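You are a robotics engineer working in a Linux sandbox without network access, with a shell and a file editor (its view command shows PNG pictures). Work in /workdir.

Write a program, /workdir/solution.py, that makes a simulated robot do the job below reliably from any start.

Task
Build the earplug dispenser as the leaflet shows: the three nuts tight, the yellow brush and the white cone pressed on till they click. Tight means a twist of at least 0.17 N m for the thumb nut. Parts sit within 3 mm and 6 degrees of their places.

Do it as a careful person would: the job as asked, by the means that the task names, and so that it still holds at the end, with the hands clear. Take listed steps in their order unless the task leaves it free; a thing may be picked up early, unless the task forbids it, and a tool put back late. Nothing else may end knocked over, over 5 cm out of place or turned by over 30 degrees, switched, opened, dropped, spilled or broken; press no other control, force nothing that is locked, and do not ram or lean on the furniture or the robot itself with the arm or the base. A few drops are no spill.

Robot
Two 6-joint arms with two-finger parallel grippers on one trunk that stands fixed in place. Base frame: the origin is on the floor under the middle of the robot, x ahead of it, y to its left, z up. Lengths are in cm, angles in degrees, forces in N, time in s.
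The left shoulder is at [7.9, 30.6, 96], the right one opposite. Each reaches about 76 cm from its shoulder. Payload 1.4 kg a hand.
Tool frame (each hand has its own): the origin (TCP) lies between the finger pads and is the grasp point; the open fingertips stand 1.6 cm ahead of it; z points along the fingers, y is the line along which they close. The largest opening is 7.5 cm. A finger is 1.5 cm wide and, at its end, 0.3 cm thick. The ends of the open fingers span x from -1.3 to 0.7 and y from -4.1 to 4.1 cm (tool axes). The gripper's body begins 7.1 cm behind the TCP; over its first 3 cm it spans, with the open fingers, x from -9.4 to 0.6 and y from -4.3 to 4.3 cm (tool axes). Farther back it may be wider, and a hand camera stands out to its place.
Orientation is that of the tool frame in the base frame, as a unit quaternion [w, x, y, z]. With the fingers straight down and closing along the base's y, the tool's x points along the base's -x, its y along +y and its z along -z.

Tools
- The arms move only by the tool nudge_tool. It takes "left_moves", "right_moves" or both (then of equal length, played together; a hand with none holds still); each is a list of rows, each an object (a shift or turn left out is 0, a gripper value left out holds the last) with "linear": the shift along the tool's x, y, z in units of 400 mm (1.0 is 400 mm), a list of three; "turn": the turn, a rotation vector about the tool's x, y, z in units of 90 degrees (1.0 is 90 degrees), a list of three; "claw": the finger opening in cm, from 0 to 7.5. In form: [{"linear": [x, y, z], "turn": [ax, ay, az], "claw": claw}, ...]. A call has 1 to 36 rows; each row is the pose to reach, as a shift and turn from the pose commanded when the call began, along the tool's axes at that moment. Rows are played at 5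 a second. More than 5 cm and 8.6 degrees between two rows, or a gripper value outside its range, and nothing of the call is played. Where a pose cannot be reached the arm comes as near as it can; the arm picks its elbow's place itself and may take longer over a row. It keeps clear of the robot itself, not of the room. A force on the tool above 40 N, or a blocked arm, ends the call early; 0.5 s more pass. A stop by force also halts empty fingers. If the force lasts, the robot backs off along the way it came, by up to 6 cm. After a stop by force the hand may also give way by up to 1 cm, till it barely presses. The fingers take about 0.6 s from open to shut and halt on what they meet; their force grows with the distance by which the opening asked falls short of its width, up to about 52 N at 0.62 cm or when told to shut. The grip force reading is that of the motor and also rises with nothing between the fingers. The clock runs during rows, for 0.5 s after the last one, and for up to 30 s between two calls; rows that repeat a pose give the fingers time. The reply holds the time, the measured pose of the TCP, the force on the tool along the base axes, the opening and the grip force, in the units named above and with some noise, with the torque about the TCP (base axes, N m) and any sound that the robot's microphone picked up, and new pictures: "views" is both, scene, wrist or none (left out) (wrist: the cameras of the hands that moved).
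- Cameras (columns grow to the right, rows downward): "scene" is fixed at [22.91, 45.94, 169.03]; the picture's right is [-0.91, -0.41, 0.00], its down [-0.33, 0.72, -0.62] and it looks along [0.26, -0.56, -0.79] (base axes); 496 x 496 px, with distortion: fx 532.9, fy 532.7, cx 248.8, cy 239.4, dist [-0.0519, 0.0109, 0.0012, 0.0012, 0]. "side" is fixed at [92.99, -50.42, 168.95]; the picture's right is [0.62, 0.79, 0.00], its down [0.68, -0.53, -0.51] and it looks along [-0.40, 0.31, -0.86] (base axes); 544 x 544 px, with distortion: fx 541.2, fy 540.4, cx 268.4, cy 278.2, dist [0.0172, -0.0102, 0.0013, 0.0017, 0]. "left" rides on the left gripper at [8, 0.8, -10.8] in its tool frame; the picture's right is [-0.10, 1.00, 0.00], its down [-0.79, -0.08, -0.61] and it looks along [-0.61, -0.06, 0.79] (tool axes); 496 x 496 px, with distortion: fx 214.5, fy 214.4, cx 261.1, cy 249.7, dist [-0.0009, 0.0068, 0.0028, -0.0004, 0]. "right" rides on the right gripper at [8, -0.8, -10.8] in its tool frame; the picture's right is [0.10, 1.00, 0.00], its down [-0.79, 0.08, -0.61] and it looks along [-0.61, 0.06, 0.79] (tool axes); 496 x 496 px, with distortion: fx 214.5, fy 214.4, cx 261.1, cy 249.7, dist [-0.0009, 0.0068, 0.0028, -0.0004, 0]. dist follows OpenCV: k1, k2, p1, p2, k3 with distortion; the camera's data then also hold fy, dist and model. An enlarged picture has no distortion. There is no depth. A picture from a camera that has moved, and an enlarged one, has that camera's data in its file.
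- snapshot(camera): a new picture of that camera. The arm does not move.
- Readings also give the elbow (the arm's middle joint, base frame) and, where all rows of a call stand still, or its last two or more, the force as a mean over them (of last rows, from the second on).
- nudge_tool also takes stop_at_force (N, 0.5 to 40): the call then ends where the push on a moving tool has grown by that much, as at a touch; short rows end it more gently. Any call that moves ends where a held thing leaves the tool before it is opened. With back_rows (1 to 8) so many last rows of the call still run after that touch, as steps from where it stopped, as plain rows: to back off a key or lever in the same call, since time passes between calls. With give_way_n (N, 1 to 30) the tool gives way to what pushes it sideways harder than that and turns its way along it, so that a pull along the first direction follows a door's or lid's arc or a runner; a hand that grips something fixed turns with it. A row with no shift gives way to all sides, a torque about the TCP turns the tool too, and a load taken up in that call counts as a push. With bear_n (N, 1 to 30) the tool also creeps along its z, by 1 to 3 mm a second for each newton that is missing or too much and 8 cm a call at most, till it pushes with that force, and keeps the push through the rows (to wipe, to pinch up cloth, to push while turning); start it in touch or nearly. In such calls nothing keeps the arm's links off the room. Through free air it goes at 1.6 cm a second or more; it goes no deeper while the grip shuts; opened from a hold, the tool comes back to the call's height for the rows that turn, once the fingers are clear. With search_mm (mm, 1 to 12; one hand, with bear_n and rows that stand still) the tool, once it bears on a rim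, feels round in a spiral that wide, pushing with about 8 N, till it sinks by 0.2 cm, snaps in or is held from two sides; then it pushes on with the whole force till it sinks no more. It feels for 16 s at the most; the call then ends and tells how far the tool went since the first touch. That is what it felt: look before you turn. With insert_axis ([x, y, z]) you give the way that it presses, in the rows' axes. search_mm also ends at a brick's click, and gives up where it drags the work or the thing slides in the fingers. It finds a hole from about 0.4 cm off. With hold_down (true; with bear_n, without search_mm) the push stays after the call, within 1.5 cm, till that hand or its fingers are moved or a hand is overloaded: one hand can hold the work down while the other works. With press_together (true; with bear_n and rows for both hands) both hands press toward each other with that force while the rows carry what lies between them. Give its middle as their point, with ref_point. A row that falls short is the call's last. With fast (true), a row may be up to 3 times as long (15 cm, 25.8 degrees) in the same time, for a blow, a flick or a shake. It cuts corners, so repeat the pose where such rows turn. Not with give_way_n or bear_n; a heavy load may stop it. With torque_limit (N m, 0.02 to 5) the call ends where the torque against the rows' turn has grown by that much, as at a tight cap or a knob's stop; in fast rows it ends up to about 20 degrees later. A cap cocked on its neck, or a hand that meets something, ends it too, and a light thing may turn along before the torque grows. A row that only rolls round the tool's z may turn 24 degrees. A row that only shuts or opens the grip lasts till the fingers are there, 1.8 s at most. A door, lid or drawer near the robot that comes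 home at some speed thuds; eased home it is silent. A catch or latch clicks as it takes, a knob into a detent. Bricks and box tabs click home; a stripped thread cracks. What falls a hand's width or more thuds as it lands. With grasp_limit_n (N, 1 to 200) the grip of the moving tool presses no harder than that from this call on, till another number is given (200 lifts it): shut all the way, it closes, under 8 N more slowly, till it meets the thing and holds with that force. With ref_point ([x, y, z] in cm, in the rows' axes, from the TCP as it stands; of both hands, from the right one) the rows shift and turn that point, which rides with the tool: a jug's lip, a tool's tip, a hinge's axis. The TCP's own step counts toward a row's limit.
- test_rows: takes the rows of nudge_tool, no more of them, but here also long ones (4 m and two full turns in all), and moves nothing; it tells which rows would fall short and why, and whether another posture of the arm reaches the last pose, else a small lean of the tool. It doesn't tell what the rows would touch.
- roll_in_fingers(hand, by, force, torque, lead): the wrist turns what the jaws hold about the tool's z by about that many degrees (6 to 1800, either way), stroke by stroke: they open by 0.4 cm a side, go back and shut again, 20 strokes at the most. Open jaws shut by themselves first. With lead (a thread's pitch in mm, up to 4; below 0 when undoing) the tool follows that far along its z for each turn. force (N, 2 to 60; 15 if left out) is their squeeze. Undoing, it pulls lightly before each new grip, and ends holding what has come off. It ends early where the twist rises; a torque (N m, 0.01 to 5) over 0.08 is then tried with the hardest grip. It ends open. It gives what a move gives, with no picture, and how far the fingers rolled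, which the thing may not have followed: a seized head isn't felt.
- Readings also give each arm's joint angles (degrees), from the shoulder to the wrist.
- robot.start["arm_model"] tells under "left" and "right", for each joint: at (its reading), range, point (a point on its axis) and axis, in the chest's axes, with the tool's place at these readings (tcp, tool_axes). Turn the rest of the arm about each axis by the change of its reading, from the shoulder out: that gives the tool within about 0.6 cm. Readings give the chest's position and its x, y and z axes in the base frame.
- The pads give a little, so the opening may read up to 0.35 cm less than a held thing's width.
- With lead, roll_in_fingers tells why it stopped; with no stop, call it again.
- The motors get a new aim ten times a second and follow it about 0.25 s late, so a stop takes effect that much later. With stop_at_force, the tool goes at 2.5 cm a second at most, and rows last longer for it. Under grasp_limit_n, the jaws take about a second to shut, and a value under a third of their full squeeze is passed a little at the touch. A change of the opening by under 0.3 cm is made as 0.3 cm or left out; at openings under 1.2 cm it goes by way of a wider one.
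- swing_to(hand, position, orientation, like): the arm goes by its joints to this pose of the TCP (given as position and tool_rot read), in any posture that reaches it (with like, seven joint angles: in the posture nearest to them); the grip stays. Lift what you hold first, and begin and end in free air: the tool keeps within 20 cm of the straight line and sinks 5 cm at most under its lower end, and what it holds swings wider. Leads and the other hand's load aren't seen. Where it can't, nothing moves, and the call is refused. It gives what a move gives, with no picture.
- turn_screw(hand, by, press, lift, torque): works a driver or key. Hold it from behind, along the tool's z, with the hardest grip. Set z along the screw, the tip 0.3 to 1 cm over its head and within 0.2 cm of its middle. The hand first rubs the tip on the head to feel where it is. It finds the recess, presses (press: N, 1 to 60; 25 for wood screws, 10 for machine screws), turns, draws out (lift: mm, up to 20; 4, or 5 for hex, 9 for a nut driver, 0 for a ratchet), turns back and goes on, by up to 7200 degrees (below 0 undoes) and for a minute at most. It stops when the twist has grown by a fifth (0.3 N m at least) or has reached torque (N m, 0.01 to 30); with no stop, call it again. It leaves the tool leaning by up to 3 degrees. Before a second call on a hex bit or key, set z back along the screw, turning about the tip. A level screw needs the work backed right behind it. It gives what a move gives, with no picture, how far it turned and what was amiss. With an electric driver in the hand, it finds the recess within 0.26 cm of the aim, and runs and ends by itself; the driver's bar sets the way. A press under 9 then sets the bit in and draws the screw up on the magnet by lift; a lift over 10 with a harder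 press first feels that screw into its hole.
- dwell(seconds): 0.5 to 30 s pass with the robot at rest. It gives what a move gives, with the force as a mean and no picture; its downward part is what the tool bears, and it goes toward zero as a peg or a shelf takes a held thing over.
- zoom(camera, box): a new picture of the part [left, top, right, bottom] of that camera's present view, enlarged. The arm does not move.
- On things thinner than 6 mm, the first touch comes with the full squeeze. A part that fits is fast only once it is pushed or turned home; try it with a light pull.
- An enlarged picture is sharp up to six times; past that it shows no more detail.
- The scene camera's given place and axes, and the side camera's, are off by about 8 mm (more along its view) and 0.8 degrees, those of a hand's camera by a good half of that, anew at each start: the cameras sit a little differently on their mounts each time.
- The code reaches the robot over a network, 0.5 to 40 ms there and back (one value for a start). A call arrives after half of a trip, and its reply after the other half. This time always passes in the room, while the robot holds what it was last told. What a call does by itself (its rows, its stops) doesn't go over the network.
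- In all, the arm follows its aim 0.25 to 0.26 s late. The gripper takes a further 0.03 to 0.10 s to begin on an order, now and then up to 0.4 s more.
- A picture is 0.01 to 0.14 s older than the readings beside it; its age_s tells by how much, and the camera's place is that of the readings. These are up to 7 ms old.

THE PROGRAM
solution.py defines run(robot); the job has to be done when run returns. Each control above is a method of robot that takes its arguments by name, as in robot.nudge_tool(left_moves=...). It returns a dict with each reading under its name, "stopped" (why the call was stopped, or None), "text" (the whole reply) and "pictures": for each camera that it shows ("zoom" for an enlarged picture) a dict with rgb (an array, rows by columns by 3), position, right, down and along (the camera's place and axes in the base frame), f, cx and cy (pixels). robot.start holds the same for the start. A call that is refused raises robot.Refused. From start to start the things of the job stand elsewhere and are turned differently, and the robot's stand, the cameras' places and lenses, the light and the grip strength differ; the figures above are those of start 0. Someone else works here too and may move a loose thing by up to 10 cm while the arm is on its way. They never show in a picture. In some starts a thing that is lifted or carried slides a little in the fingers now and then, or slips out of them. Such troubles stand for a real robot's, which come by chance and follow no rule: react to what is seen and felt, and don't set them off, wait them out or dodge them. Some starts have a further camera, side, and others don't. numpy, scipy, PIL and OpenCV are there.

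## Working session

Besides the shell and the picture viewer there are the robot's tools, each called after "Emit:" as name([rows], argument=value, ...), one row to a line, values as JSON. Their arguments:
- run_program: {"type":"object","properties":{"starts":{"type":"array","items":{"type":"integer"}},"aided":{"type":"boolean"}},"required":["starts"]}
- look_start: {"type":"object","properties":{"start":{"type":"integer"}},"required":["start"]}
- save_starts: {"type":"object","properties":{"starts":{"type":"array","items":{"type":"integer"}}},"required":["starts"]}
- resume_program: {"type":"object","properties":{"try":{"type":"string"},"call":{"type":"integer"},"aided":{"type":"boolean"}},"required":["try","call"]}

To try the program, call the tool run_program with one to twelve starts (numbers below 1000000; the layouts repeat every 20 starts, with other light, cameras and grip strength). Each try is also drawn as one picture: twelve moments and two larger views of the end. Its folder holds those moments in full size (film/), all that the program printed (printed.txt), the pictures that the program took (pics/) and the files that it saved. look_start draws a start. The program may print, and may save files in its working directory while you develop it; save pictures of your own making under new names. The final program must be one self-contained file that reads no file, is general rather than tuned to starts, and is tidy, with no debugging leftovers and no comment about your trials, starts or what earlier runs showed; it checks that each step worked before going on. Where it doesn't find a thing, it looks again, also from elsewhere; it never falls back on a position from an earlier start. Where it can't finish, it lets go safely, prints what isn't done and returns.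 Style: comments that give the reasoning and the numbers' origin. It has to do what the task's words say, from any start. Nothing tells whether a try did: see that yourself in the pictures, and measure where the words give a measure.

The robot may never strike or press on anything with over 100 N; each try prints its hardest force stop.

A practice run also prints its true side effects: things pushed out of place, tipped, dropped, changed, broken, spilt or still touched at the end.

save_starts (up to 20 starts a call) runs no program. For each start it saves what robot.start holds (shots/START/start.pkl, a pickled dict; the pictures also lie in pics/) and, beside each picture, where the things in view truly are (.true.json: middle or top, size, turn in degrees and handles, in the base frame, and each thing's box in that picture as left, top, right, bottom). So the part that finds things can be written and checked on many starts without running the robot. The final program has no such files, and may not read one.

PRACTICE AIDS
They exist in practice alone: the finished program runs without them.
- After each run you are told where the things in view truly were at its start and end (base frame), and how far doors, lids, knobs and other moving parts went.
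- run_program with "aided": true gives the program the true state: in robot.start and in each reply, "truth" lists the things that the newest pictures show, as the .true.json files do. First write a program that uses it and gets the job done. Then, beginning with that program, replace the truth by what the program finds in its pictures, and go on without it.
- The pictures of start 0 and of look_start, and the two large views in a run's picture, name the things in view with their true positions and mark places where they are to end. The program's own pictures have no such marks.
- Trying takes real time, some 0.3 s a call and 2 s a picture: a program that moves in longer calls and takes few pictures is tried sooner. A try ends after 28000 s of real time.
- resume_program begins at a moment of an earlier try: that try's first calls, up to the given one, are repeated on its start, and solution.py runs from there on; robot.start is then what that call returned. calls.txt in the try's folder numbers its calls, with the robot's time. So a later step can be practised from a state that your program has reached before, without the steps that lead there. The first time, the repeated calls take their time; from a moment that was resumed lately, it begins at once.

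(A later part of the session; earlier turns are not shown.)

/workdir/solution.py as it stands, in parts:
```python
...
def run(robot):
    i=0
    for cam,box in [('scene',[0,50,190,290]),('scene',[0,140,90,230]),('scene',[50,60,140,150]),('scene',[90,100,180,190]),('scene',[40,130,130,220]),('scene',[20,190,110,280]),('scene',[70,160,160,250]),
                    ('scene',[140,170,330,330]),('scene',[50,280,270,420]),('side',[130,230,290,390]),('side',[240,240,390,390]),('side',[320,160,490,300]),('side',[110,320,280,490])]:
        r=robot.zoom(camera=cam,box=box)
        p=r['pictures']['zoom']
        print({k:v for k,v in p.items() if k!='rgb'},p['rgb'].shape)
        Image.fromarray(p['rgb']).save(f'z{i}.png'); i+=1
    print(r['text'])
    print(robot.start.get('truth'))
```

View /tmp/a.png

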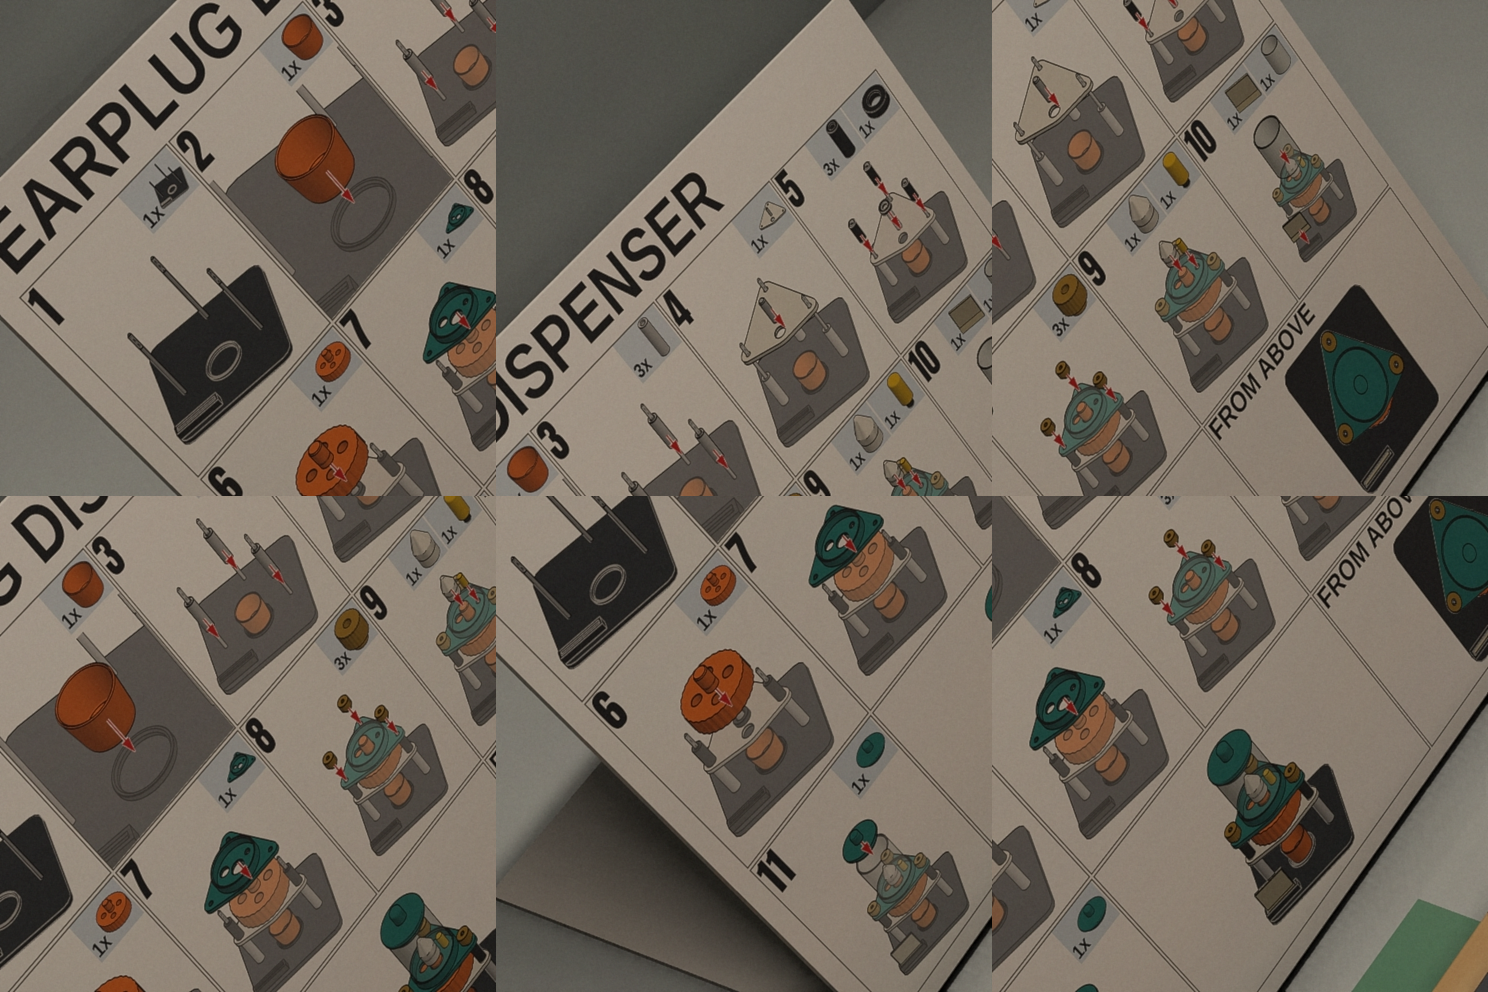

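View /tmp/b.png

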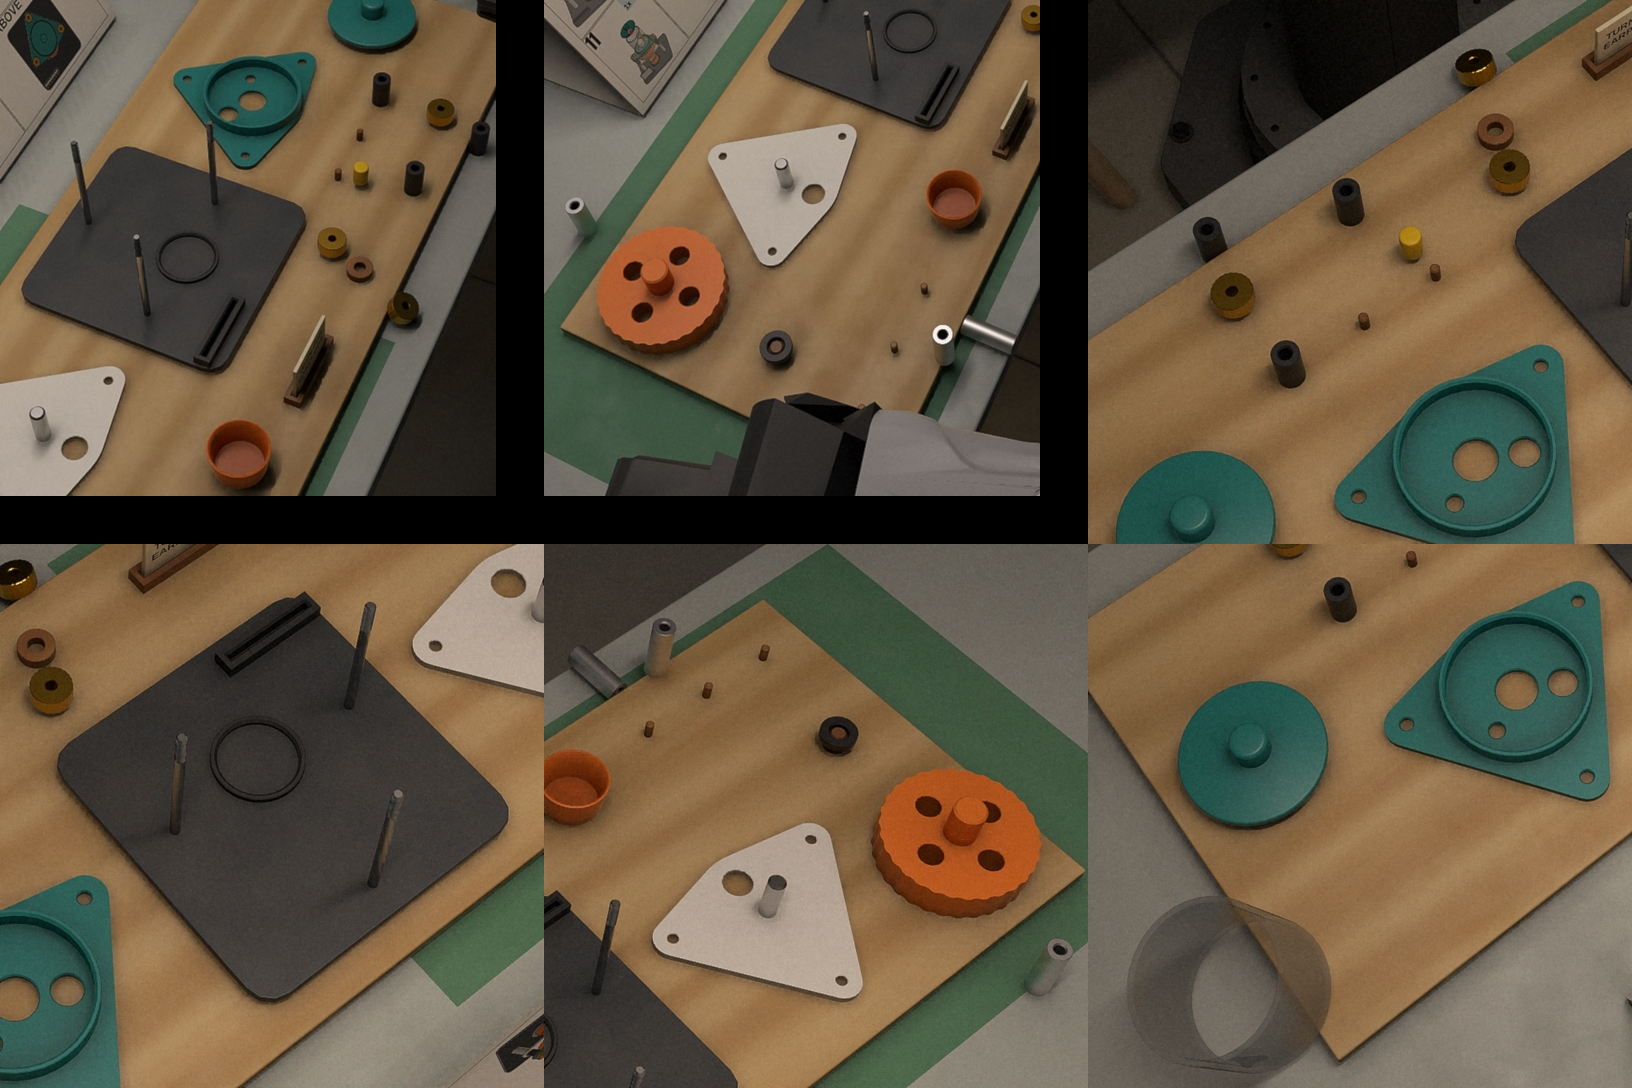

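View /workdir/runs/002_start0/film.png

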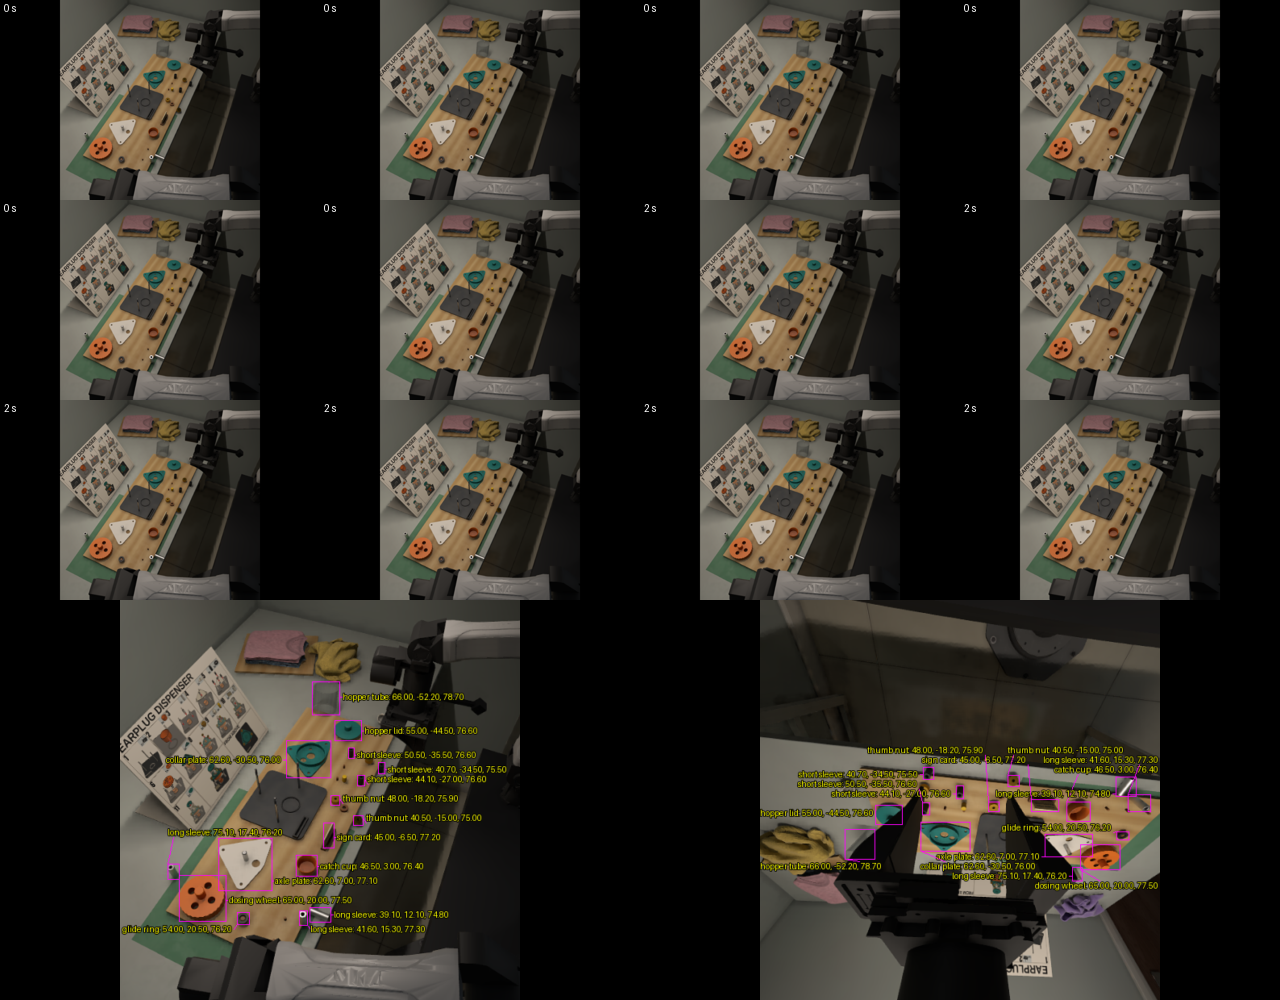

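```bash
cd /workdir; mkdir -p dev; cat > dev/util.py <<'EOF'
from PIL import Image, ImageDraw
import numpy as np
def mont(ims,out,n,size=None,labels=None):
    ims=[Image.open(f).convert('RGB') if isinstance(f,str) else (Image.fromarray(f) if isinstance(f,np.ndarray) else f) for f in ims]
    if size: ims=[i.resize((size,int(size*i.height/i.width)),Image.LANCZOS) for i in ims]
    w=max(i.width for i in ims);h=max(i.height for i in ims)
    M=Image.new('RGB',(w*n,h*((len(ims)+n-1)//n)))
    d=ImageDraw.Draw(M)
    for k,i in enumerate(ims):
        M.paste(i,(k%n*w,k//n*h))
        if labels: d.text((k%n*w+3,k//n*h+3),str(labels[k]),fill=(255,255,0))
    M.save(out)
EOF
python3 - <<'EOF'
import sys; sys.path.insert(0,'/workdir/dev')
from util import *
import json,glob,pickle
mont([f'/workdir/shots/{s}/pics/000_scene.png' for s in range(12)],'/tmp/a.png',4,labels=range(12))
mont([f'/workdir/shots/{s}/pics/000_scene.png' for s in range(12,20)],'/tmp/b.png',4,labels=range(12,20))
for s in range(20):
    d={}
    for f in glob.glob(f'/workdir/shots/{s}/pics/*.true.json'):
        for t in json.load(open(f))['things']:
            d[(t['name'],tuple(t.get('centre',t.get('top',[]))))]=t
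    st=pickle.load(open(f'/workdir/shots/{s}/start.pkl','rb'))
    print('---',s,st['chest position'],list(st['pictures']),st['pictures']['scene']['position'],st['pictures']['scene']['rgb'].shape[0],st['pictures']['left']['f'],st['pictures']['left']['rgb'].shape[0])
    print('   ','; '.join(f"{k[0].replace(' sleeve','').replace('hopper ','').replace('thumb ','')} {k[1][0]:.0f},{k[1][1]:.0f},{k[1][2]}"+(f" T{d[k]['tilt']}" if d[k]['tilt'] else '')+(f" Y{d[k]['yaw']}" if 'plate' in k[0] or 'card' in k[0] else '') for k in sorted(d)))
EOF
```

```text
--- 0 [-0.0, 0.01, 96.0] ['scene', 'right', 'left', 'side'] [ 22.91  45.94 169.03] 496 214.5 496
    axle plate 63,7,77.1 Y-90.0; catch cup 46,3,76.4; collar plate 63,-30,76.0 Y-90.0; dosing wheel 65,20,77.5; glide ring 54,20,76.2; lid 55,-44,76.6; tube 66,-52,78.7 T12; long 39,12,74.8 T90; long 42,15,77.3; long 75,17,76.2; short 41,-34,75.5; short 44,-27,76.6; short 50,-36,76.6; sign card 45,-6,77.2 Y-90.0; nut 40,-15,75.0 T23; nut 48,-18,75.9
--- 1 [-0.02, 0.01, 95.98] ['scene', 'right', 'left', 'side'] [ 29.64  50.98 163.62] 496 214.5 496
    axle plate 63,7,77.1 Y-90.0; catch cup 46,3,76.4; collar plate 63,-30,76.0 Y-90.0; dosing wheel 65,20,77.5; glide ring 54,20,76.2; lid 54,-48,76.6; tube 70,-46,79.1; long 39,24,74.8 T90; long 42,13,77.3; long 47,25,77.3; short 50,-36,76.6; short 50,-26,76.6; short 54,-35,76.6; sign card 45,-6,77.2 Y-90.0; nut 48,-21,75.9; nut 75,-26,74.8
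--- 2 [-0.0, 0.0, 95.99] ['scene', 'right', 'left', 'side'] [ 96.7   46.42 156.37] 496 214.5 496
    axle plate 63,7,77.1 Y-90.0; catch cup 46,3,76.4; collar plate 63,-30,76.0 Y-90.0; dosing wheel 65,20,77.5; glide ring 54,20,76.2; lid 50,-53,76.1 T10; tube 76,-41,78.0; long 40,16,76.2; long 48,-12,77.3; long 73,25,76.2; short 39,-18,74.8 T90; short 49,-33,76.6; short 50,-36,76.6; sign card 45,-6,77.2 Y-90.0; nut 48,-24,75.9; nut 74,-26,74.8
--- 3 [-0.02, 0.01, 96.0] ['scene', 'right', 'left', 'side'] [  8.66  37.24 169.2 ] 496 214.5 496
    axle plate 63,2,77.1 Y-90.0; catch cup 46,-2,76.4; collar plate 63,-36,76.0 Y-90.0; dosing wheel 65,15,77.5; glide ring 54,16,76.2; lid 44,-57,76.2 T12; tube 71,-56,78.6 T10; long 46,25,76.2; long 48,-15,77.3; long 64,23,76.2; short 43,-25,76.6; short 50,-40,76.6; short 74,-35,75.5; sign card 45,-12,77.2 Y-90.0; nut 39,-20,75.2 T90; nut 47,-29,75.9
--- 4 [-0.01, 0.01, 96.02] ['scene', 'right', 'left', 'side'] [  9.96  35.44 171.56] 496 214.5 496
    axle plate 63,7,77.1 Y-90.0; catch cup 46,3,76.4; collar plate 63,-30,76.0 Y-90.0; dosing wheel 65,20,77.5; glide ring 54,20,76.2; lid 57,-45,76.6; tube 72,-51,78.6 T9; long 40,10,76.2; long 42,20,77.3; long 56,30,76.2; short 42,-18,76.6; short 46,-20,76.6; short 48,-36,76.6; sign card 45,-6,77.2 Y-90.0; nut 42,-25,75.9; nut 46,-14,75.9
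--- 5 [0.01, -0.0, 96.0] ['scene', 'right', 'left', 'side'] [ 86.68  60.95 142.93] 496 214.5 496
    axle plate 63,7,77.1 Y-90.0; catch cup 46,3,76.4; collar plate 63,-30,76.0 Y-90.0; dosing wheel 65,20,77.5; glide ring 54,20,76.2; lid 42,-53,76.1 T11; tube 62,-49,79.1; long 40,15,76.2; long 41,30,76.2; long 42,20,77.3; short 46,-32,76.6; short 50,-36,76.6; short 74,-22,75.5; sign card 45,-6,77.2 Y-90.0; nut 40,-29,75.0 T22; nut 40,-18,75.2 T56
--- 6 [0.0, 0.0, 96.0] ['scene', 'right', 'left', 'side'] [ 92.09 -64.2  162.06] 496 214.5 496
    axle plate 48,-8,77.1 Y-90.0; catch cup 32,-12,76.4; collar plate 48,-46,76.0 Y-90.0; dosing wheel 50,5,77.5; glide ring 39,6,76.2; lid 40,-60,76.6; tube 52,-64,79.1; long 28,15,76.2; long 32,17,76.2; long 41,12,76.2; short 25,-45,74.8 T90; short 36,-50,76.6; short 59,-35,75.5; sign card 30,-22,77.2 Y-90.0; nut 26,-41,75.1 T54; nut 32,-43,75.9
--- 7 [0.0, -0.0, 95.99] ['scene', 'right', 'left', 'side'] [ 76.96 -75.59 157.55] 496 214.5 496
    axle plate 63,7,77.1 Y-90.0; catch cup 46,3,76.4; collar plate 63,-30,76.0 Y-90.0; dosing wheel 65,20,77.5; glide ring 54,20,76.2; lid 55,-47,76.6; tube 75,-47,78.5 T9; long 44,16,77.3; long 48,28,76.2; long 56,29,76.2; short 46,-14,76.6; short 49,-31,76.6; short 50,-36,76.6; sign card 45,-6,77.2 Y-90.0; nut 40,-20,75.2 T90; nut 42,-31,75.9
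--- 8 [-0.03, -0.01, 96.02] ['scene', 'right', 'left', 'side'] [ 31.22  55.07 163.39] 496 214.5 496
    axle plate 63,7,77.1 Y-90.0; catch cup 46,3,76.4; collar plate 63,-30,76.0 Y-90.0; dosing wheel 65,20,77.5; glide ring 54,20,76.2; lid 55,-44,76.6; tube 70,-44,79.1; long 40,18,76.2; long 51,32,76.2; long 60,31,76.2; short 50,-36,76.6; short 50,-30,76.6; short 50,-26,76.6; sign card 45,-6,77.2 Y-90.0; nut 42,-21,75.9; nut 44,-29,75.9
--- 9 [-0.01, 0.0, 96.0] ['scene', 'right', 'left', 'side'] [  5.36 -85.28 158.27] 496 214.5 496
    axle plate 48,-8,77.1 Y-90.0; catch cup 32,-12,76.4; collar plate 48,-46,76.0 Y-90.0; dosing wheel 50,5,77.5; glide ring 39,6,76.2; lid 40,-60,76.6; tube 61,-59,78.5 T8; long 28,-19,77.3; long 32,13,76.2; long 35,13,76.2; short 24,-51,74.8 T90; short 30,-29,76.6; short 31,-46,76.6; sign card 30,-22,77.2 Y-90.0; nut 24,-30,74.8; nut 27,-45,75.9
--- 10 [0.02, -0.01, 96.01] ['scene', 'right', 'left', 'side'] [ 33.61 -68.5  169.12] 496 214.5 496
    axle plate 63,7,77.1 Y-90.0; catch cup 46,3,76.4; collar plate 63,-30,76.0 Y-90.0; dosing wheel 65,20,77.5; glide ring 54,20,76.2; lid 55,-44,76.6; tube 70,-48,78.9 T14; long 44,22,77.3; long 56,28,74.8 T90; long 74,22,76.2; short 44,-26,76.6; short 47,-24,76.6; short 50,-36,76.6; sign card 45,-6,77.2 Y-90.0; nut 44,-19,75.9; nut 45,-30,75.9
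--- 11 [-0.01, 0.02, 95.99] ['scene', 'right', 'left', 'side'] [ 48.07 -85.15 155.04] 496 214.5 496
    axle plate 63,7,77.1 Y-90.0; catch cup 46,3,76.4; collar plate 63,-30,76.0 Y-90.0; dosing wheel 65,20,77.5; glide ring 54,20,76.2; lid 48,-54,76.0 T9; tube 76,-46,78.5 T9; long 39,11,76.2; long 47,28,76.2; long 48,-13,77.3; short 46,-19,76.6; short 50,-36,76.6; short 73,-35,75.5; sign card 45,-6,77.2 Y-90.0; nut 40,-34,75.1 T29; nut 44,-24,75.9
--- 12 [0.0, 0.01, 96.0] ['scene', 'right', 'left', 'side'] [ 44.32 -88.85 145.83] 496 214.5 496
    axle plate 63,7,77.1 Y-90.0; catch cup 46,3,76.4; collar plate 63,-30,76.0 Y-90.0; dosing wheel 65,20,77.5; glide ring 54,20,76.2; lid 55,-52,76.2 T12; tube 75,-46,78.6 T9; long 43,19,77.3; long 47,28,76.2; long 53,29,76.2; short 44,-20,76.6; short 44,-31,76.6; short 50,-36,76.6; sign card 45,-6,77.2 Y-90.0; nut 40,-36,75.2 T58; nut 44,-14,75.9
--- 13 [-0.01, 0.01, 96.02] ['scene', 'right', 'left', 'side'] [ 23.89  41.98 174.57] 496 214.5 496
    axle plate 63,7,77.1 Y-90.0; catch cup 46,3,76.4; collar plate 63,-30,76.0 Y-90.0; dosing wheel 65,20,77.5; glide ring 54,20,76.2; lid 55,-44,76.6; tube 72,-52,78.6 T9; long 41,30,76.2; long 47,31,76.2; long 48,-6,77.3; short 47,-32,76.6; short 50,-36,76.6; short 50,-30,76.6; sign card 45,-6,77.2 Y-90.0; nut 46,-14,75.9; nut 74,-22,74.8
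--- 14 [0.01, -0.01, 95.99] ['scene', 'right', 'left', 'side'] [ 53.54  72.58 142.65] 496 214.5 496
    axle plate 63,7,77.1 Y-90.0; catch cup 46,3,76.4; collar plate 63,-30,76.0 Y-90.0; dosing wheel 65,20,77.5; glide ring 54,20,76.2; lid 49,-51,76.4 T16; tube 68,-46,79.1; long 40,22,76.2; long 44,28,74.8 T90; long 47,25,77.3; short 50,-26,76.6; short 54,-36,76.6; short 75,-34,75.5; sign card 45,-6,77.2 Y-90.0; nut 40,-22,75.2 T90; nut 46,-21,75.9
--- 15 [0.02, 0.01, 96.01] ['scene', 'right', 'left', 'side'] [  9.84  38.25 164.77] 496 214.5 496
    axle plate 63,2,77.1 Y-90.0; catch cup 46,-2,76.4; collar plate 63,-36,76.0 Y-90.0; dosing wheel 65,15,77.5; glide ring 54,16,76.2; lid 56,-54,76.6; tube 76,-47,78.5 T8; long 42,19,77.3; long 48,-9,77.3; long 48,25,76.2; short 47,-19,76.6; short 50,-40,76.6; short 75,-22,75.5; sign card 45,-12,77.2 Y-90.0; nut 45,-36,75.9; nut 46,-24,75.9
--- 16 [0.01, -0.0, 95.99] ['scene', 'right', 'left', 'side'] [ 12.61 -92.44 195.76] 496 214.5 496
    axle plate 63,2,77.1 Y-90.0; catch cup 46,-2,76.4; collar plate 63,-36,76.0 Y-90.0; dosing wheel 65,15,77.5; glide ring 54,16,76.2; lid 55,-50,76.6; tube 67,-54,79.1; long 55,26,76.2; long 65,25,76.2; long 74,20,76.2; short 40,-30,75.5; short 44,-19,76.6; short 53,-41,76.6; sign card 45,-12,77.2 Y-90.0; nut 40,-33,75.0 T20; nut 40,-24,75.1 T52
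--- 17 [0.01, 0.01, 96.0] ['scene', 'right', 'left', 'side'] [ 20.2  -63.29 167.09] 496 214.5 496
    axle plate 63,7,77.1 Y-90.0; catch cup 46,3,76.4; collar plate 63,-30,76.0 Y-90.0; dosing wheel 65,20,77.5; glide ring 54,20,76.2; lid 54,-54,76.0 T9; tube 68,-48,79.1; long 44,12,77.3; long 48,-7,77.3; long 53,30,76.2; short 39,-26,74.8 T90; short 47,-14,76.6; short 50,-36,76.6; sign card 45,-6,77.2 Y-90.0; nut 40,-12,75.2 T90; nut 45,-30,75.9
--- 18 [-0.01, -0.0, 96.0] ['scene', 'right', 'left', 'side'] [ 12.71 -92.45 159.38] 496 214.5 496
    axle plate 48,-8,77.1 Y-90.0; catch cup 32,-12,76.4; collar plate 48,-46,76.0 Y-90.0; dosing wheel 50,5,77.5; glide ring 39,6,76.2; lid 32,-60,76.6; tube 58,-63,78.6 T10; long 26,12,76.2; long 34,14,76.2; long 58,7,76.2; short 36,-50,76.6; short 59,-35,75.5; short 59,-49,75.5; sign card 30,-22,77.2 Y-90.0; nut 28,-46,75.9; nut 59,-39,74.8
--- 19 [-0.0, 0.0, 96.0] ['scene', 'right', 'left', 'side'] [ 66.71  71.53 146.83] 496 214.5 496
    axle plate 63,7,77.1 Y-90.0; catch cup 46,3,76.4; collar plate 63,-30,76.0 Y-90.0; dosing wheel 65,20,77.5; glide ring 54,20,76.2; lid 55,-44,76.6; tube 66,-51,78.9 T15; long 40,11,76.2; long 60,31,76.2; long 68,29,76.2; short 46,-20,76.6; short 47,-15,76.6; short 54,-36,76.6; sign card 45,-6,77.2 Y-90.0; nut 40,-18,74.8; nut 74,-31,74.8
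```

View /tmp/a.png

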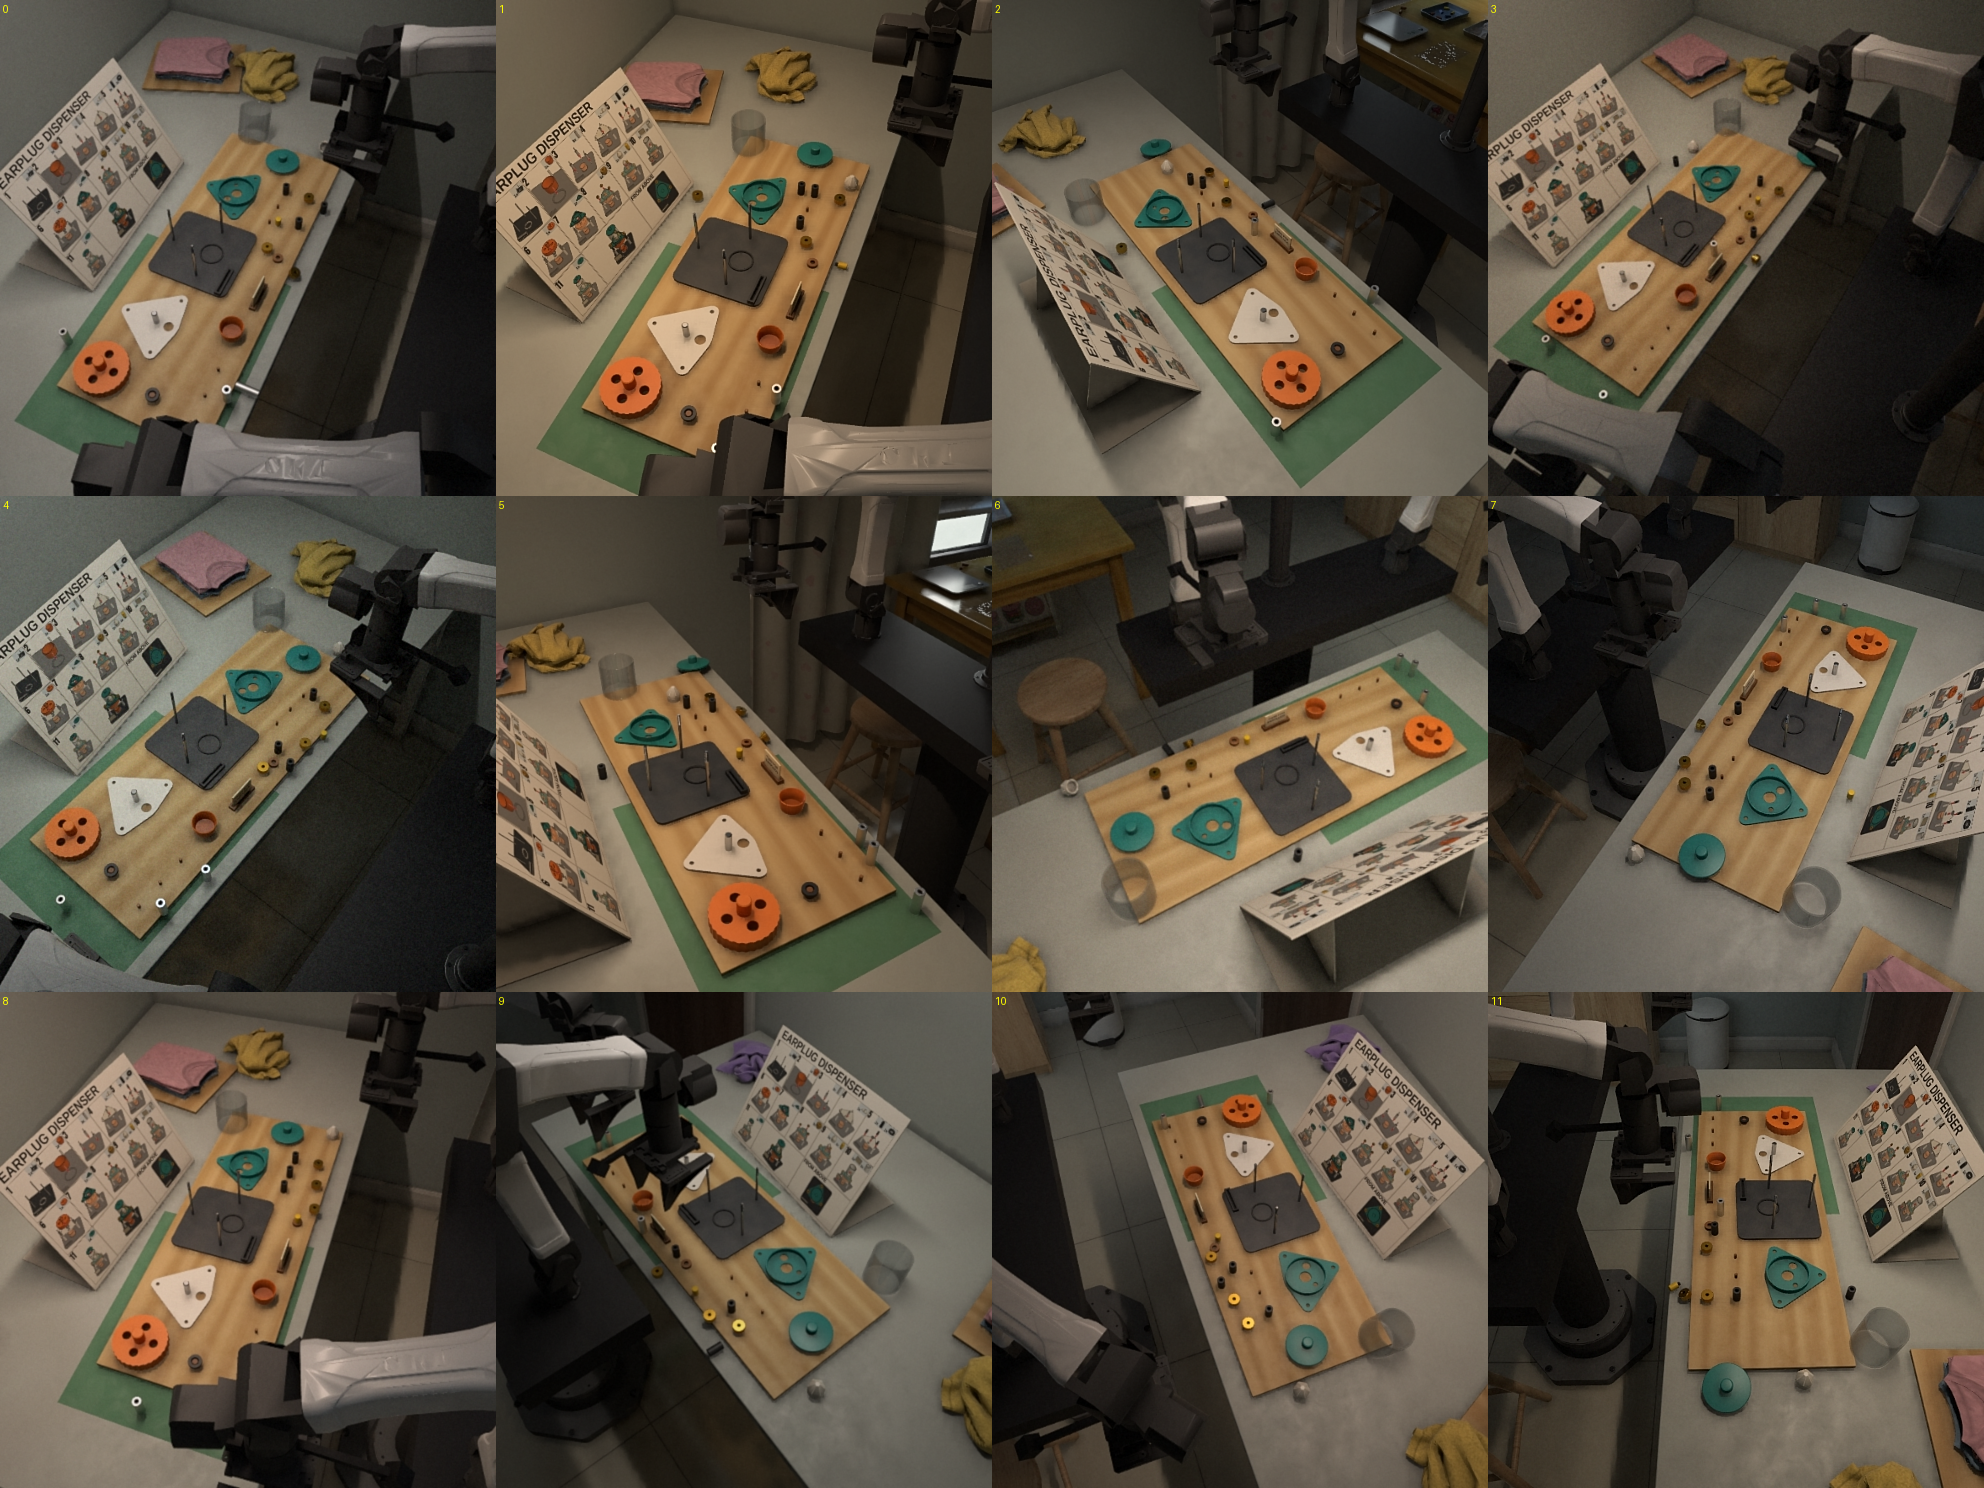

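```bash
cd /workdir
python3 - <<'EOF'
import pickle,numpy as np
from scipy.spatial.transform import Rotation as Ro
np.set_printoptions(precision=3,suppress=True)
for s in (0,1,6):
  st=pickle.load(open(f'/workdir/shots/{s}/start.pkl','rb'))
  for side in('left','right'):
    m=st['arm_model'][side]
    P=np.array(m['point']);A=np.array(m['axis']);at=np.array(m['at'])
    q=np.array([0,0,0,90,0,90,0.])
    R=np.eye(3);t=np.zeros(3);out=[]
    for i in range(7):
        if i==2: continue
        a=A[i]/np.linalg.norm(A[i])
        out.append((R@P[i]+t,R@a))
        r=Ro.from_rotvec(a*np.radians(q[i]-at[i])).as_matrix()
        t=R@(P[i]-r@P[i])+t;R=R@r
    print(s,side,at)
    if s==0:
      for o in out: print('  ',*o)
    print('  tcp',R@np.array(m['tcp'])+t,(R@np.array(m['tool_axes']).T).T.ravel())
EOF
```

```text
0 left [-16.58   7.43   0.   100.51  73.77  91.06 -15.81]
   [ 6.   30.   -4.09] [ 0.  0. -1.]
   [ 8.003 29.998  0.   ] [-0.  1.  0.]
   [ 8.    29.995 26.401] [-0.  1. -0.]
   [32.5   29.996 32.399] [-0.  1.  0.]
   [39.895 30.003 36.349] [-0.  0.  1.]
   [43.425 29.997 32.401] [-1.  0. -0.]
  tcp [56.531 30.005 28.002] [ 0. -0. -1.  0.  1. -0.  1. -0.  0.]
0 right [ 7.75  2.28  0.   99.86 77.15 89.46  7.48]
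   [  6.   -30.    -4.09] [0. 0. 1.]
   [  7.998 -29.999  -0.   ] [-0.  1.  0.]
   [  7.997 -30.001  26.401] [-0.  1.  0.]
   [ 32.495 -30.001  32.397] [-0.  1.  0.]
   [ 39.894 -29.996  36.353] [ 0. -0. -1.]
   [ 43.426 -30.001  32.397] [1. 0. 0.]
  tcp [ 56.519 -29.994  28.003] [-0. -0. -1. -0.  1. -0.  1.  0.  0.]
1 left [-15.55   7.66   0.   100.09  74.1   90.7  -14.77]
  tcp [56.524 29.993 27.999] [ 0. -0. -1.  0.  1. -0.  1. -0.  0.]
1 right [ 2.83 -2.92  0.   97.81 84.41 89.06  2.37]
  tcp [ 56.528 -30.004  27.984] [-0.  0. -1. -0.  1.  0.  1.  0. -0.]
6 left [-8.73  8.02  0.   99.5  74.3  89.77 -7.99]
  tcp [56.531 30.005 27.995] [ 0.  0. -1. -0.  1.  0.  1.  0. -0.]
6 right [-10.42  -4.33   0.   103.37  80.4   90.12 -11.53]
  tcp [ 56.528 -29.999  28.006] [ 0.  0. -1. -0.  1.  0.  1.  0.  0.]
```

Emit:
save_starts(starts=[20,21,22,23,24,25,26,27,28,29,30,31,32,33,34,35,36,37,38,39])

```text
shots/20: start.pkl, pics/000_scene.true.json, pics/000_right.true.json, pics/000_left.true.json, pics/000_side.true.json
shots/21: start.pkl, pics/000_scene.true.json, pics/000_right.true.json, pics/000_left.true.json, pics/000_side.true.json
shots/22: start.pkl, pics/000_scene.true.json, pics/000_right.true.json, pics/000_left.true.json, pics/000_side.true.json
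shots/23: start.pkl, pics/000_scene.true.json, pics/000_right.true.json, pics/000_left.true.json, pics/000_side.true.json
shots/24: start.pkl, pics/000_scene.true.json, pics/000_right.true.json, pics/000_left.true.json, pics/000_side.true.json
shots/25: start.pkl, pics/000_scene.true.json, pics/000_right.true.json, pics/000_left.true.json, pics/000_side.true.json
shots/26: start.pkl, pics/000_scene.true.json, pics/000_right.true.json, pics/000_left.true.json, pics/000_side.true.json
shots/27: start.pkl, pics/000_scene.true.json, pics/000_right.true.json, pics/000_left.true.json, pics/000_side.true.json
shots/28: start.pkl, pics/000_scene.true.json, pics/000_right.true.json, pics/000_left.true.json, pics/000_side.true.json
shots/29: start.pkl, pics/000_scene.true.json, pics/000_right.true.json, pics/000_left.true.json, pics/000_side.true.json
shots/30: start.pkl, pics/000_scene.true.json, pics/000_right.true.json, pics/000_left.true.json, pics/000_side.true.json
shots/31: start.pkl, pics/000_scene.true.json, pics/000_right.true.json, pics/000_left.true.json, pics/000_side.true.json
shots/32: start.pkl, pics/000_scene.true.json, pics/000_right.true.json, pics/000_left.true.json, pics/000_side.true.json
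shots/33: start.pkl, pics/000_scene.true.json, pics/000_right.true.json, pics/000_left.true.json, pics/000_side.true.json
shots/34: start.pkl, pics/000_scene.true.json, pics/000_right.true.json, pics/000_left.true.json, pics/000_side.true.json
shots/35: start.pkl, pics/000_scene.true.json, pics/000_right.true.json, pics/000_left.true.json, pics/000_side.true.json
shots/36: start.pkl, pics/000_scene.true.json, pics/000_right.true.json, pics/000_left.true.json, pics/000_side.true.json
shots/37: start.pkl, pics/000_scene.true.json, pics/000_right.true.json, pics/000_left.true.json, pics/000_side.true.json
shots/38: start.pkl, pics/000_scene.true.json, pics/000_right.true.json, pics/000_left.true.json, pics/000_side.true.json
shots/39: start.pkl, pics/000_scene.true.json, pics/000_right.true.json, pics/000_left.true.json, pics/000_side.true.json
```

```bash
cd /workdir; python3 - <<'EOF'
import json,glob,pickle,numpy as np
def tr(s):
    d={}
    for f in glob.glob(f'/workdir/shots/{s}/pics/*.true.json'):
        for t in json.load(open(f))['things']:
            d[(t['name'],tuple(t['centre']))]=t
    return d
for s in range(20,40):
    st=pickle.load(open(f'/workdir/shots/{s}/start.pkl','rb'))
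    a,b=tr(s),tr(s-20)
    ax=[k for k in a if k[0]=='axle plate'][0]
    p=st['pictures']
    print(s,set(a)==set(b),ax[1],a[ax]['yaw'],len(a),list(p)[3:],p['scene']['position'],p['scene']['f'],p.get('side',{}).get('position'),p['left']['f'],p['left']['cx'],p['right']['f'], int(p['scene']['rgb'].mean()))
EOF
cat > dev/kin0.py <<'EOF'
import numpy as np
from scipy.spatial.transform import Rotation as Ro
def rz(a):c,s=np.cos(a),np.sin(a);return np.array([[c,-s,0],[s,c,0],[0,0,1]])
def ry(a):c,s=np.cos(a),np.sin(a);return np.array([[c,0,s],[0,1,0],[-s,0,c]])
def rx(a):c,s=np.cos(a),np.sin(a);return np.array([[1,0,0],[0,c,-s],[0,s,c]])
def ik(p,R,ysh):
    # returns (stretch margin cm, joint margin deg)
    w=p-R[:,2]*16.63-R[:,0]*4.4-np.array([6,ysh,96])
    q1=np.arctan2(w[1],w[0]); r=np.hypot(w[0],w[1])
    M=rz(-q1)@R; z=M[:,2]
    q5=np.arcsin(z[1]); ph=np.arctan2(-z[2],z[0])
    N=rz(-q5)@ry(-ph)@M; q6=np.arctan2(N[2,1],N[1,1])
    u=r-2-7.4*np.cos(ph); v=w[2]+7.4*np.sin(ph)
    L1,L2=26.4,np.hypot(24.5,6); D=np.hypot(u,v)
    if D>L1+L2: return L1+L2-D,None
    a=np.arctan2(v,u)+np.arccos((L1**2+D**2-L2**2)/(2*L1*D))
    b=np.arctan2(v,u)-np.arccos((L2**2+D**2-L1**2)/(2*L2*D))
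    q2=np.pi/2-a; q3=np.arctan2(6,24.5)-b-q2; q4=ph-q2-q3
    return L1+L2-D,np.degrees([q1,q2,q3+np.pi/2,q4,q5,q6])
def ok(m,q,mm=1.0):
    return q is not None and m>mm and q[2]>4 and abs(q[3])<85 and abs(q[4])<80 and abs(q[5])<114
def tool(az,tilt): return rz(np.radians(az))@ry(-np.radians(tilt))@np.diag([-1.,1,-1])
if __name__=='__main__':
  for name,p,ysh in [('far rod R',(68,-11.5,87),-30),('rod L by R',(57.5,-5,87),-30),('rod R by R',(57.5,-18,87),-30),('far sleeve L',(75,17.4,77.5),30),('far nut R',(74.7,-26,75),-30),('far rod L',(68,-11.5,87),30),('centre L',(61,-11.5,87),30)]:
    print(name,'cols: az -180..170 step 10')
    for tilt in range(-60,91,10):
        print('%4d'%tilt,''.join('#' if ok(*ik(np.array(p,float),tool(az,tilt),ysh)) else ('|' if az%90==0 else '.') for az in range(-180,180,10)))
EOF
python3 dev/kin0.py | awk '/#/ || /cols/'
```

```text
20 True (62.6, 7.0, 77.1) -90.0 16 ['side'] [ 88.13 -80.44 146.  ] 488.2 [ 27.88 -81.71 154.53] 214.5 261.1 214.5 71
21 True (62.6, 7.0, 77.1) -90.0 16 ['side'] [ 23.43 -75.62 157.  ] 462.5 [ 47.84  64.73 157.04] 214.5 261.1 214.5 74
22 True (62.6, 7.0, 77.1) -90.0 16 ['side'] [ 27.08  51.85 151.63] 512.9 [ 93.14  71.3  176.58] 214.5 261.1 214.5 79
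23 True (62.6, 2.0, 77.1) -90.0 16 ['side'] [ 55.3   97.62 168.21] 640.4 [ 12.79 -11.65 222.7 ] 214.5 261.1 214.5 83
24 True (62.6, 7.0, 77.1) -90.0 16 ['side'] [ 30.32 -89.72 145.25] 459.5 [  1.67  27.62 171.3 ] 214.5 261.1 214.5 82
25 True (62.6, 7.0, 77.1) -90.0 16 ['side'] [ 30.01  42.56 170.61] 505.4 [105.41  40.14 199.03] 214.5 261.1 214.5 80
26 True (47.6, -8.0, 77.1) -90.0 16 ['side'] [ 71.96  36.3  151.58] 548.5 [ -1.28 -88.6  151.9 ] 214.5 261.1 214.5 72
27 True (62.6, 7.0, 77.1) -90.0 16 ['side'] [ 19.43 -62.68 169.06] 446.4 [ 99.06  31.76 169.12] 214.5 261.1 214.5 90
28 True (62.6, 7.0, 77.1) -90.0 16 ['side'] [ 19.8   42.6  168.52] 562.3 [ 91.46 -71.61 196.37] 214.5 261.1 214.5 71
29 True (47.6, -8.0, 77.1) -90.0 16 ['side'] [  2.83 -85.94 156.38] 483.5 [  92.19 -101.51  180.53] 214.5 261.1 214.5 75
30 True (62.6, 7.0, 77.1) -90.0 16 ['side'] [ 16.63 -85.99 196.42] 636.3 [  5.53  34.65 170.97] 214.5 261.1 214.5 61
31 True (62.6, 7.0, 77.1) -90.0 16 ['side'] [ 14.81  37.42 168.17] 467.5 [ 82.18  41.11 168.18] 214.5 261.1 214.5 77
32 True (62.6, 7.0, 77.1) -90.0 16 ['side'] [ 73.22  54.12 159.56] 493.5 [ 22.56 -83.06 147.5 ] 214.5 261.1 214.5 77
33 True (62.6, 7.0, 77.1) -90.0 16 ['side'] [ 33.36 -81.92 161.54] 470.5 [ 98.29  59.79 146.83] 214.5 261.1 214.5 94
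34 True (62.6, 7.0, 77.1) -90.0 16 ['side'] [ 97.53  37.76 160.84] 493.8 [  2.7   39.49 160.89] 214.5 261.1 214.5 70
35 True (62.6, 2.0, 77.1) -90.0 16 ['side'] [  6.86  32.47 169.29] 552.5 [ 17.75 -85.97 196.74] 214.5 261.1 214.5 75
36 True (62.6, 2.0, 77.1) -90.0 16 ['side'] [  1.1  -79.1  150.09] 505.0 [ 62.49  58.82 150.01] 214.5 261.1 214.5 49
37 True (62.6, 7.0, 77.1) -90.0 16 ['side'] [ 45.57  68.38 148.21] 491.4 [ 81.76 -80.7  148.16] 214.5 261.1 214.5 76
38 True (47.6, -8.0, 77.1) -90.0 16 ['side'] [  -1.24 -101.61  140.88] 417.8 [ 90.5  -89.62 140.82] 214.5 261.1 214.5 72
39 True (62.6, 7.0, 77.1) -90.0 16 ['side'] [ 72.75  64.95 153.45] 513.5 [ 23.37 -84.62 151.48] 214.5 261.1 214.5 81
far rod R cols: az -180..170 step 10
  50 |........|.......######....|........
  60 |........|.....##########..|........
  70 |........|.....###########.|........
  80 |........|....############.|........
  90 |........|....#############|........
rod L by R cols: az -180..170 step 10
 -60 |........#........|........|....#...
 -50 |........#........|........|....#...
 -40 |........#........|........|........
  30 |........|........#######..|........
  40 |........|......###########|........
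  50 |........|.....############|........
  60 |........|....##############........
  70 |........|....##############........
  80 |........|....##############........
  90 |........|.....############|........
rod R by R cols: az -180..170 step 10
 -60 |.......#|........|........|..##....
 -50 |.......##........|........|..##....
 -40 |......###........|........|..##....
 -30 |......##|........|........|..##....
 -20 |.......#|........|........|..##....
 -10 |.......#|........|........|...#....
  20 |........|.....##########..|........
  30 |........|...##############|........
  40 |........|..###############|........
  50 |........|..###############|........
  60 |........|..###############|........
  70 |........|..###############|........
  80 |........|..###############|........
  90 |........|....############.|........
far sleeve L cols: az -180..170 step 10
  60 |........|.....####........|........
  70 |........|....#######......|........
  80 |........|....#######......|........
  90 |........|....#######......|........
far nut R cols: az -180..170 step 10
  60 |........|......######.....|........
  70 |........|.....########....|........
  80 |........|.....########....|........
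  90 |........|.....########....|........
far rod L cols: az -180..170 step 10
  80 |........|...####.|........|........
  90 |........|...#####|........|........
centre L cols: az -180..170 step 10
  60 |........|..#####.|........|........
  70 |........|.########........|........
  80 |........|##########.......|........
  90 |........|##########.......|........
```

```bash
cd /workdir
cat > solution.py <<'EOF'
import numpy as np, pickle, time
def proj(p,X):
    d=np.array(X)-p['position']; z=d@p['along']; x=d@p['right']/z; y=d@p['down']/z
    k1,k2,p1,p2,k3=p.get('dist',np.zeros(5)); r=x*x+y*y; s=1+k1*r+k2*r*r
    return p['cx']+p['f']*(x*s+2*p1*x*y+p2*(r+2*x*x)),p['cy']+p.get('fy',p['f'])*(y*s+p1*(r+2*y*y)+2*p2*x*y),z
def run(robot):
    t=time.time()
    out={}
    for cam in('scene','side'):
        p=robot.start['pictures'][cam]; W=p['rgb'].shape[0]
        out[cam,'full']=p
        for n,X,sz in [('base',(60,-11.5,79),27),('axle',(62,7,76),17),('collar',(62,-30.5,76),17),('wheel',(61,20,76),17),('cup',(46,-2,76),17),('small',(46,-23,76),17),('lid',(50,-48,76),20),('tube',(66,-52,78),17),('long',(44,16,76),17)]:
            u,v,z=proj(p,X); h=max(W/12,sz/2*p['f']/z)
            u=np.clip(u,h,W-h);v=np.clip(v,h,W-h)
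            r=robot.zoom(camera=cam,box=[u-h,v-h,u+h,v+h])
            out[cam,n]=r['pictures']['zoom']
    print([u-h,v-h,u+h,v+h],{k:v for k,v in out[cam,n].items() if k in('f','cx','cy')},{k:v for k,v in p.items() if k in('f','fy','cx','cy')})
    pickle.dump(out,open('zooms.pkl','wb'))
    print('real',time.time()-t,t)
EOF
```

```text
(no output)
```

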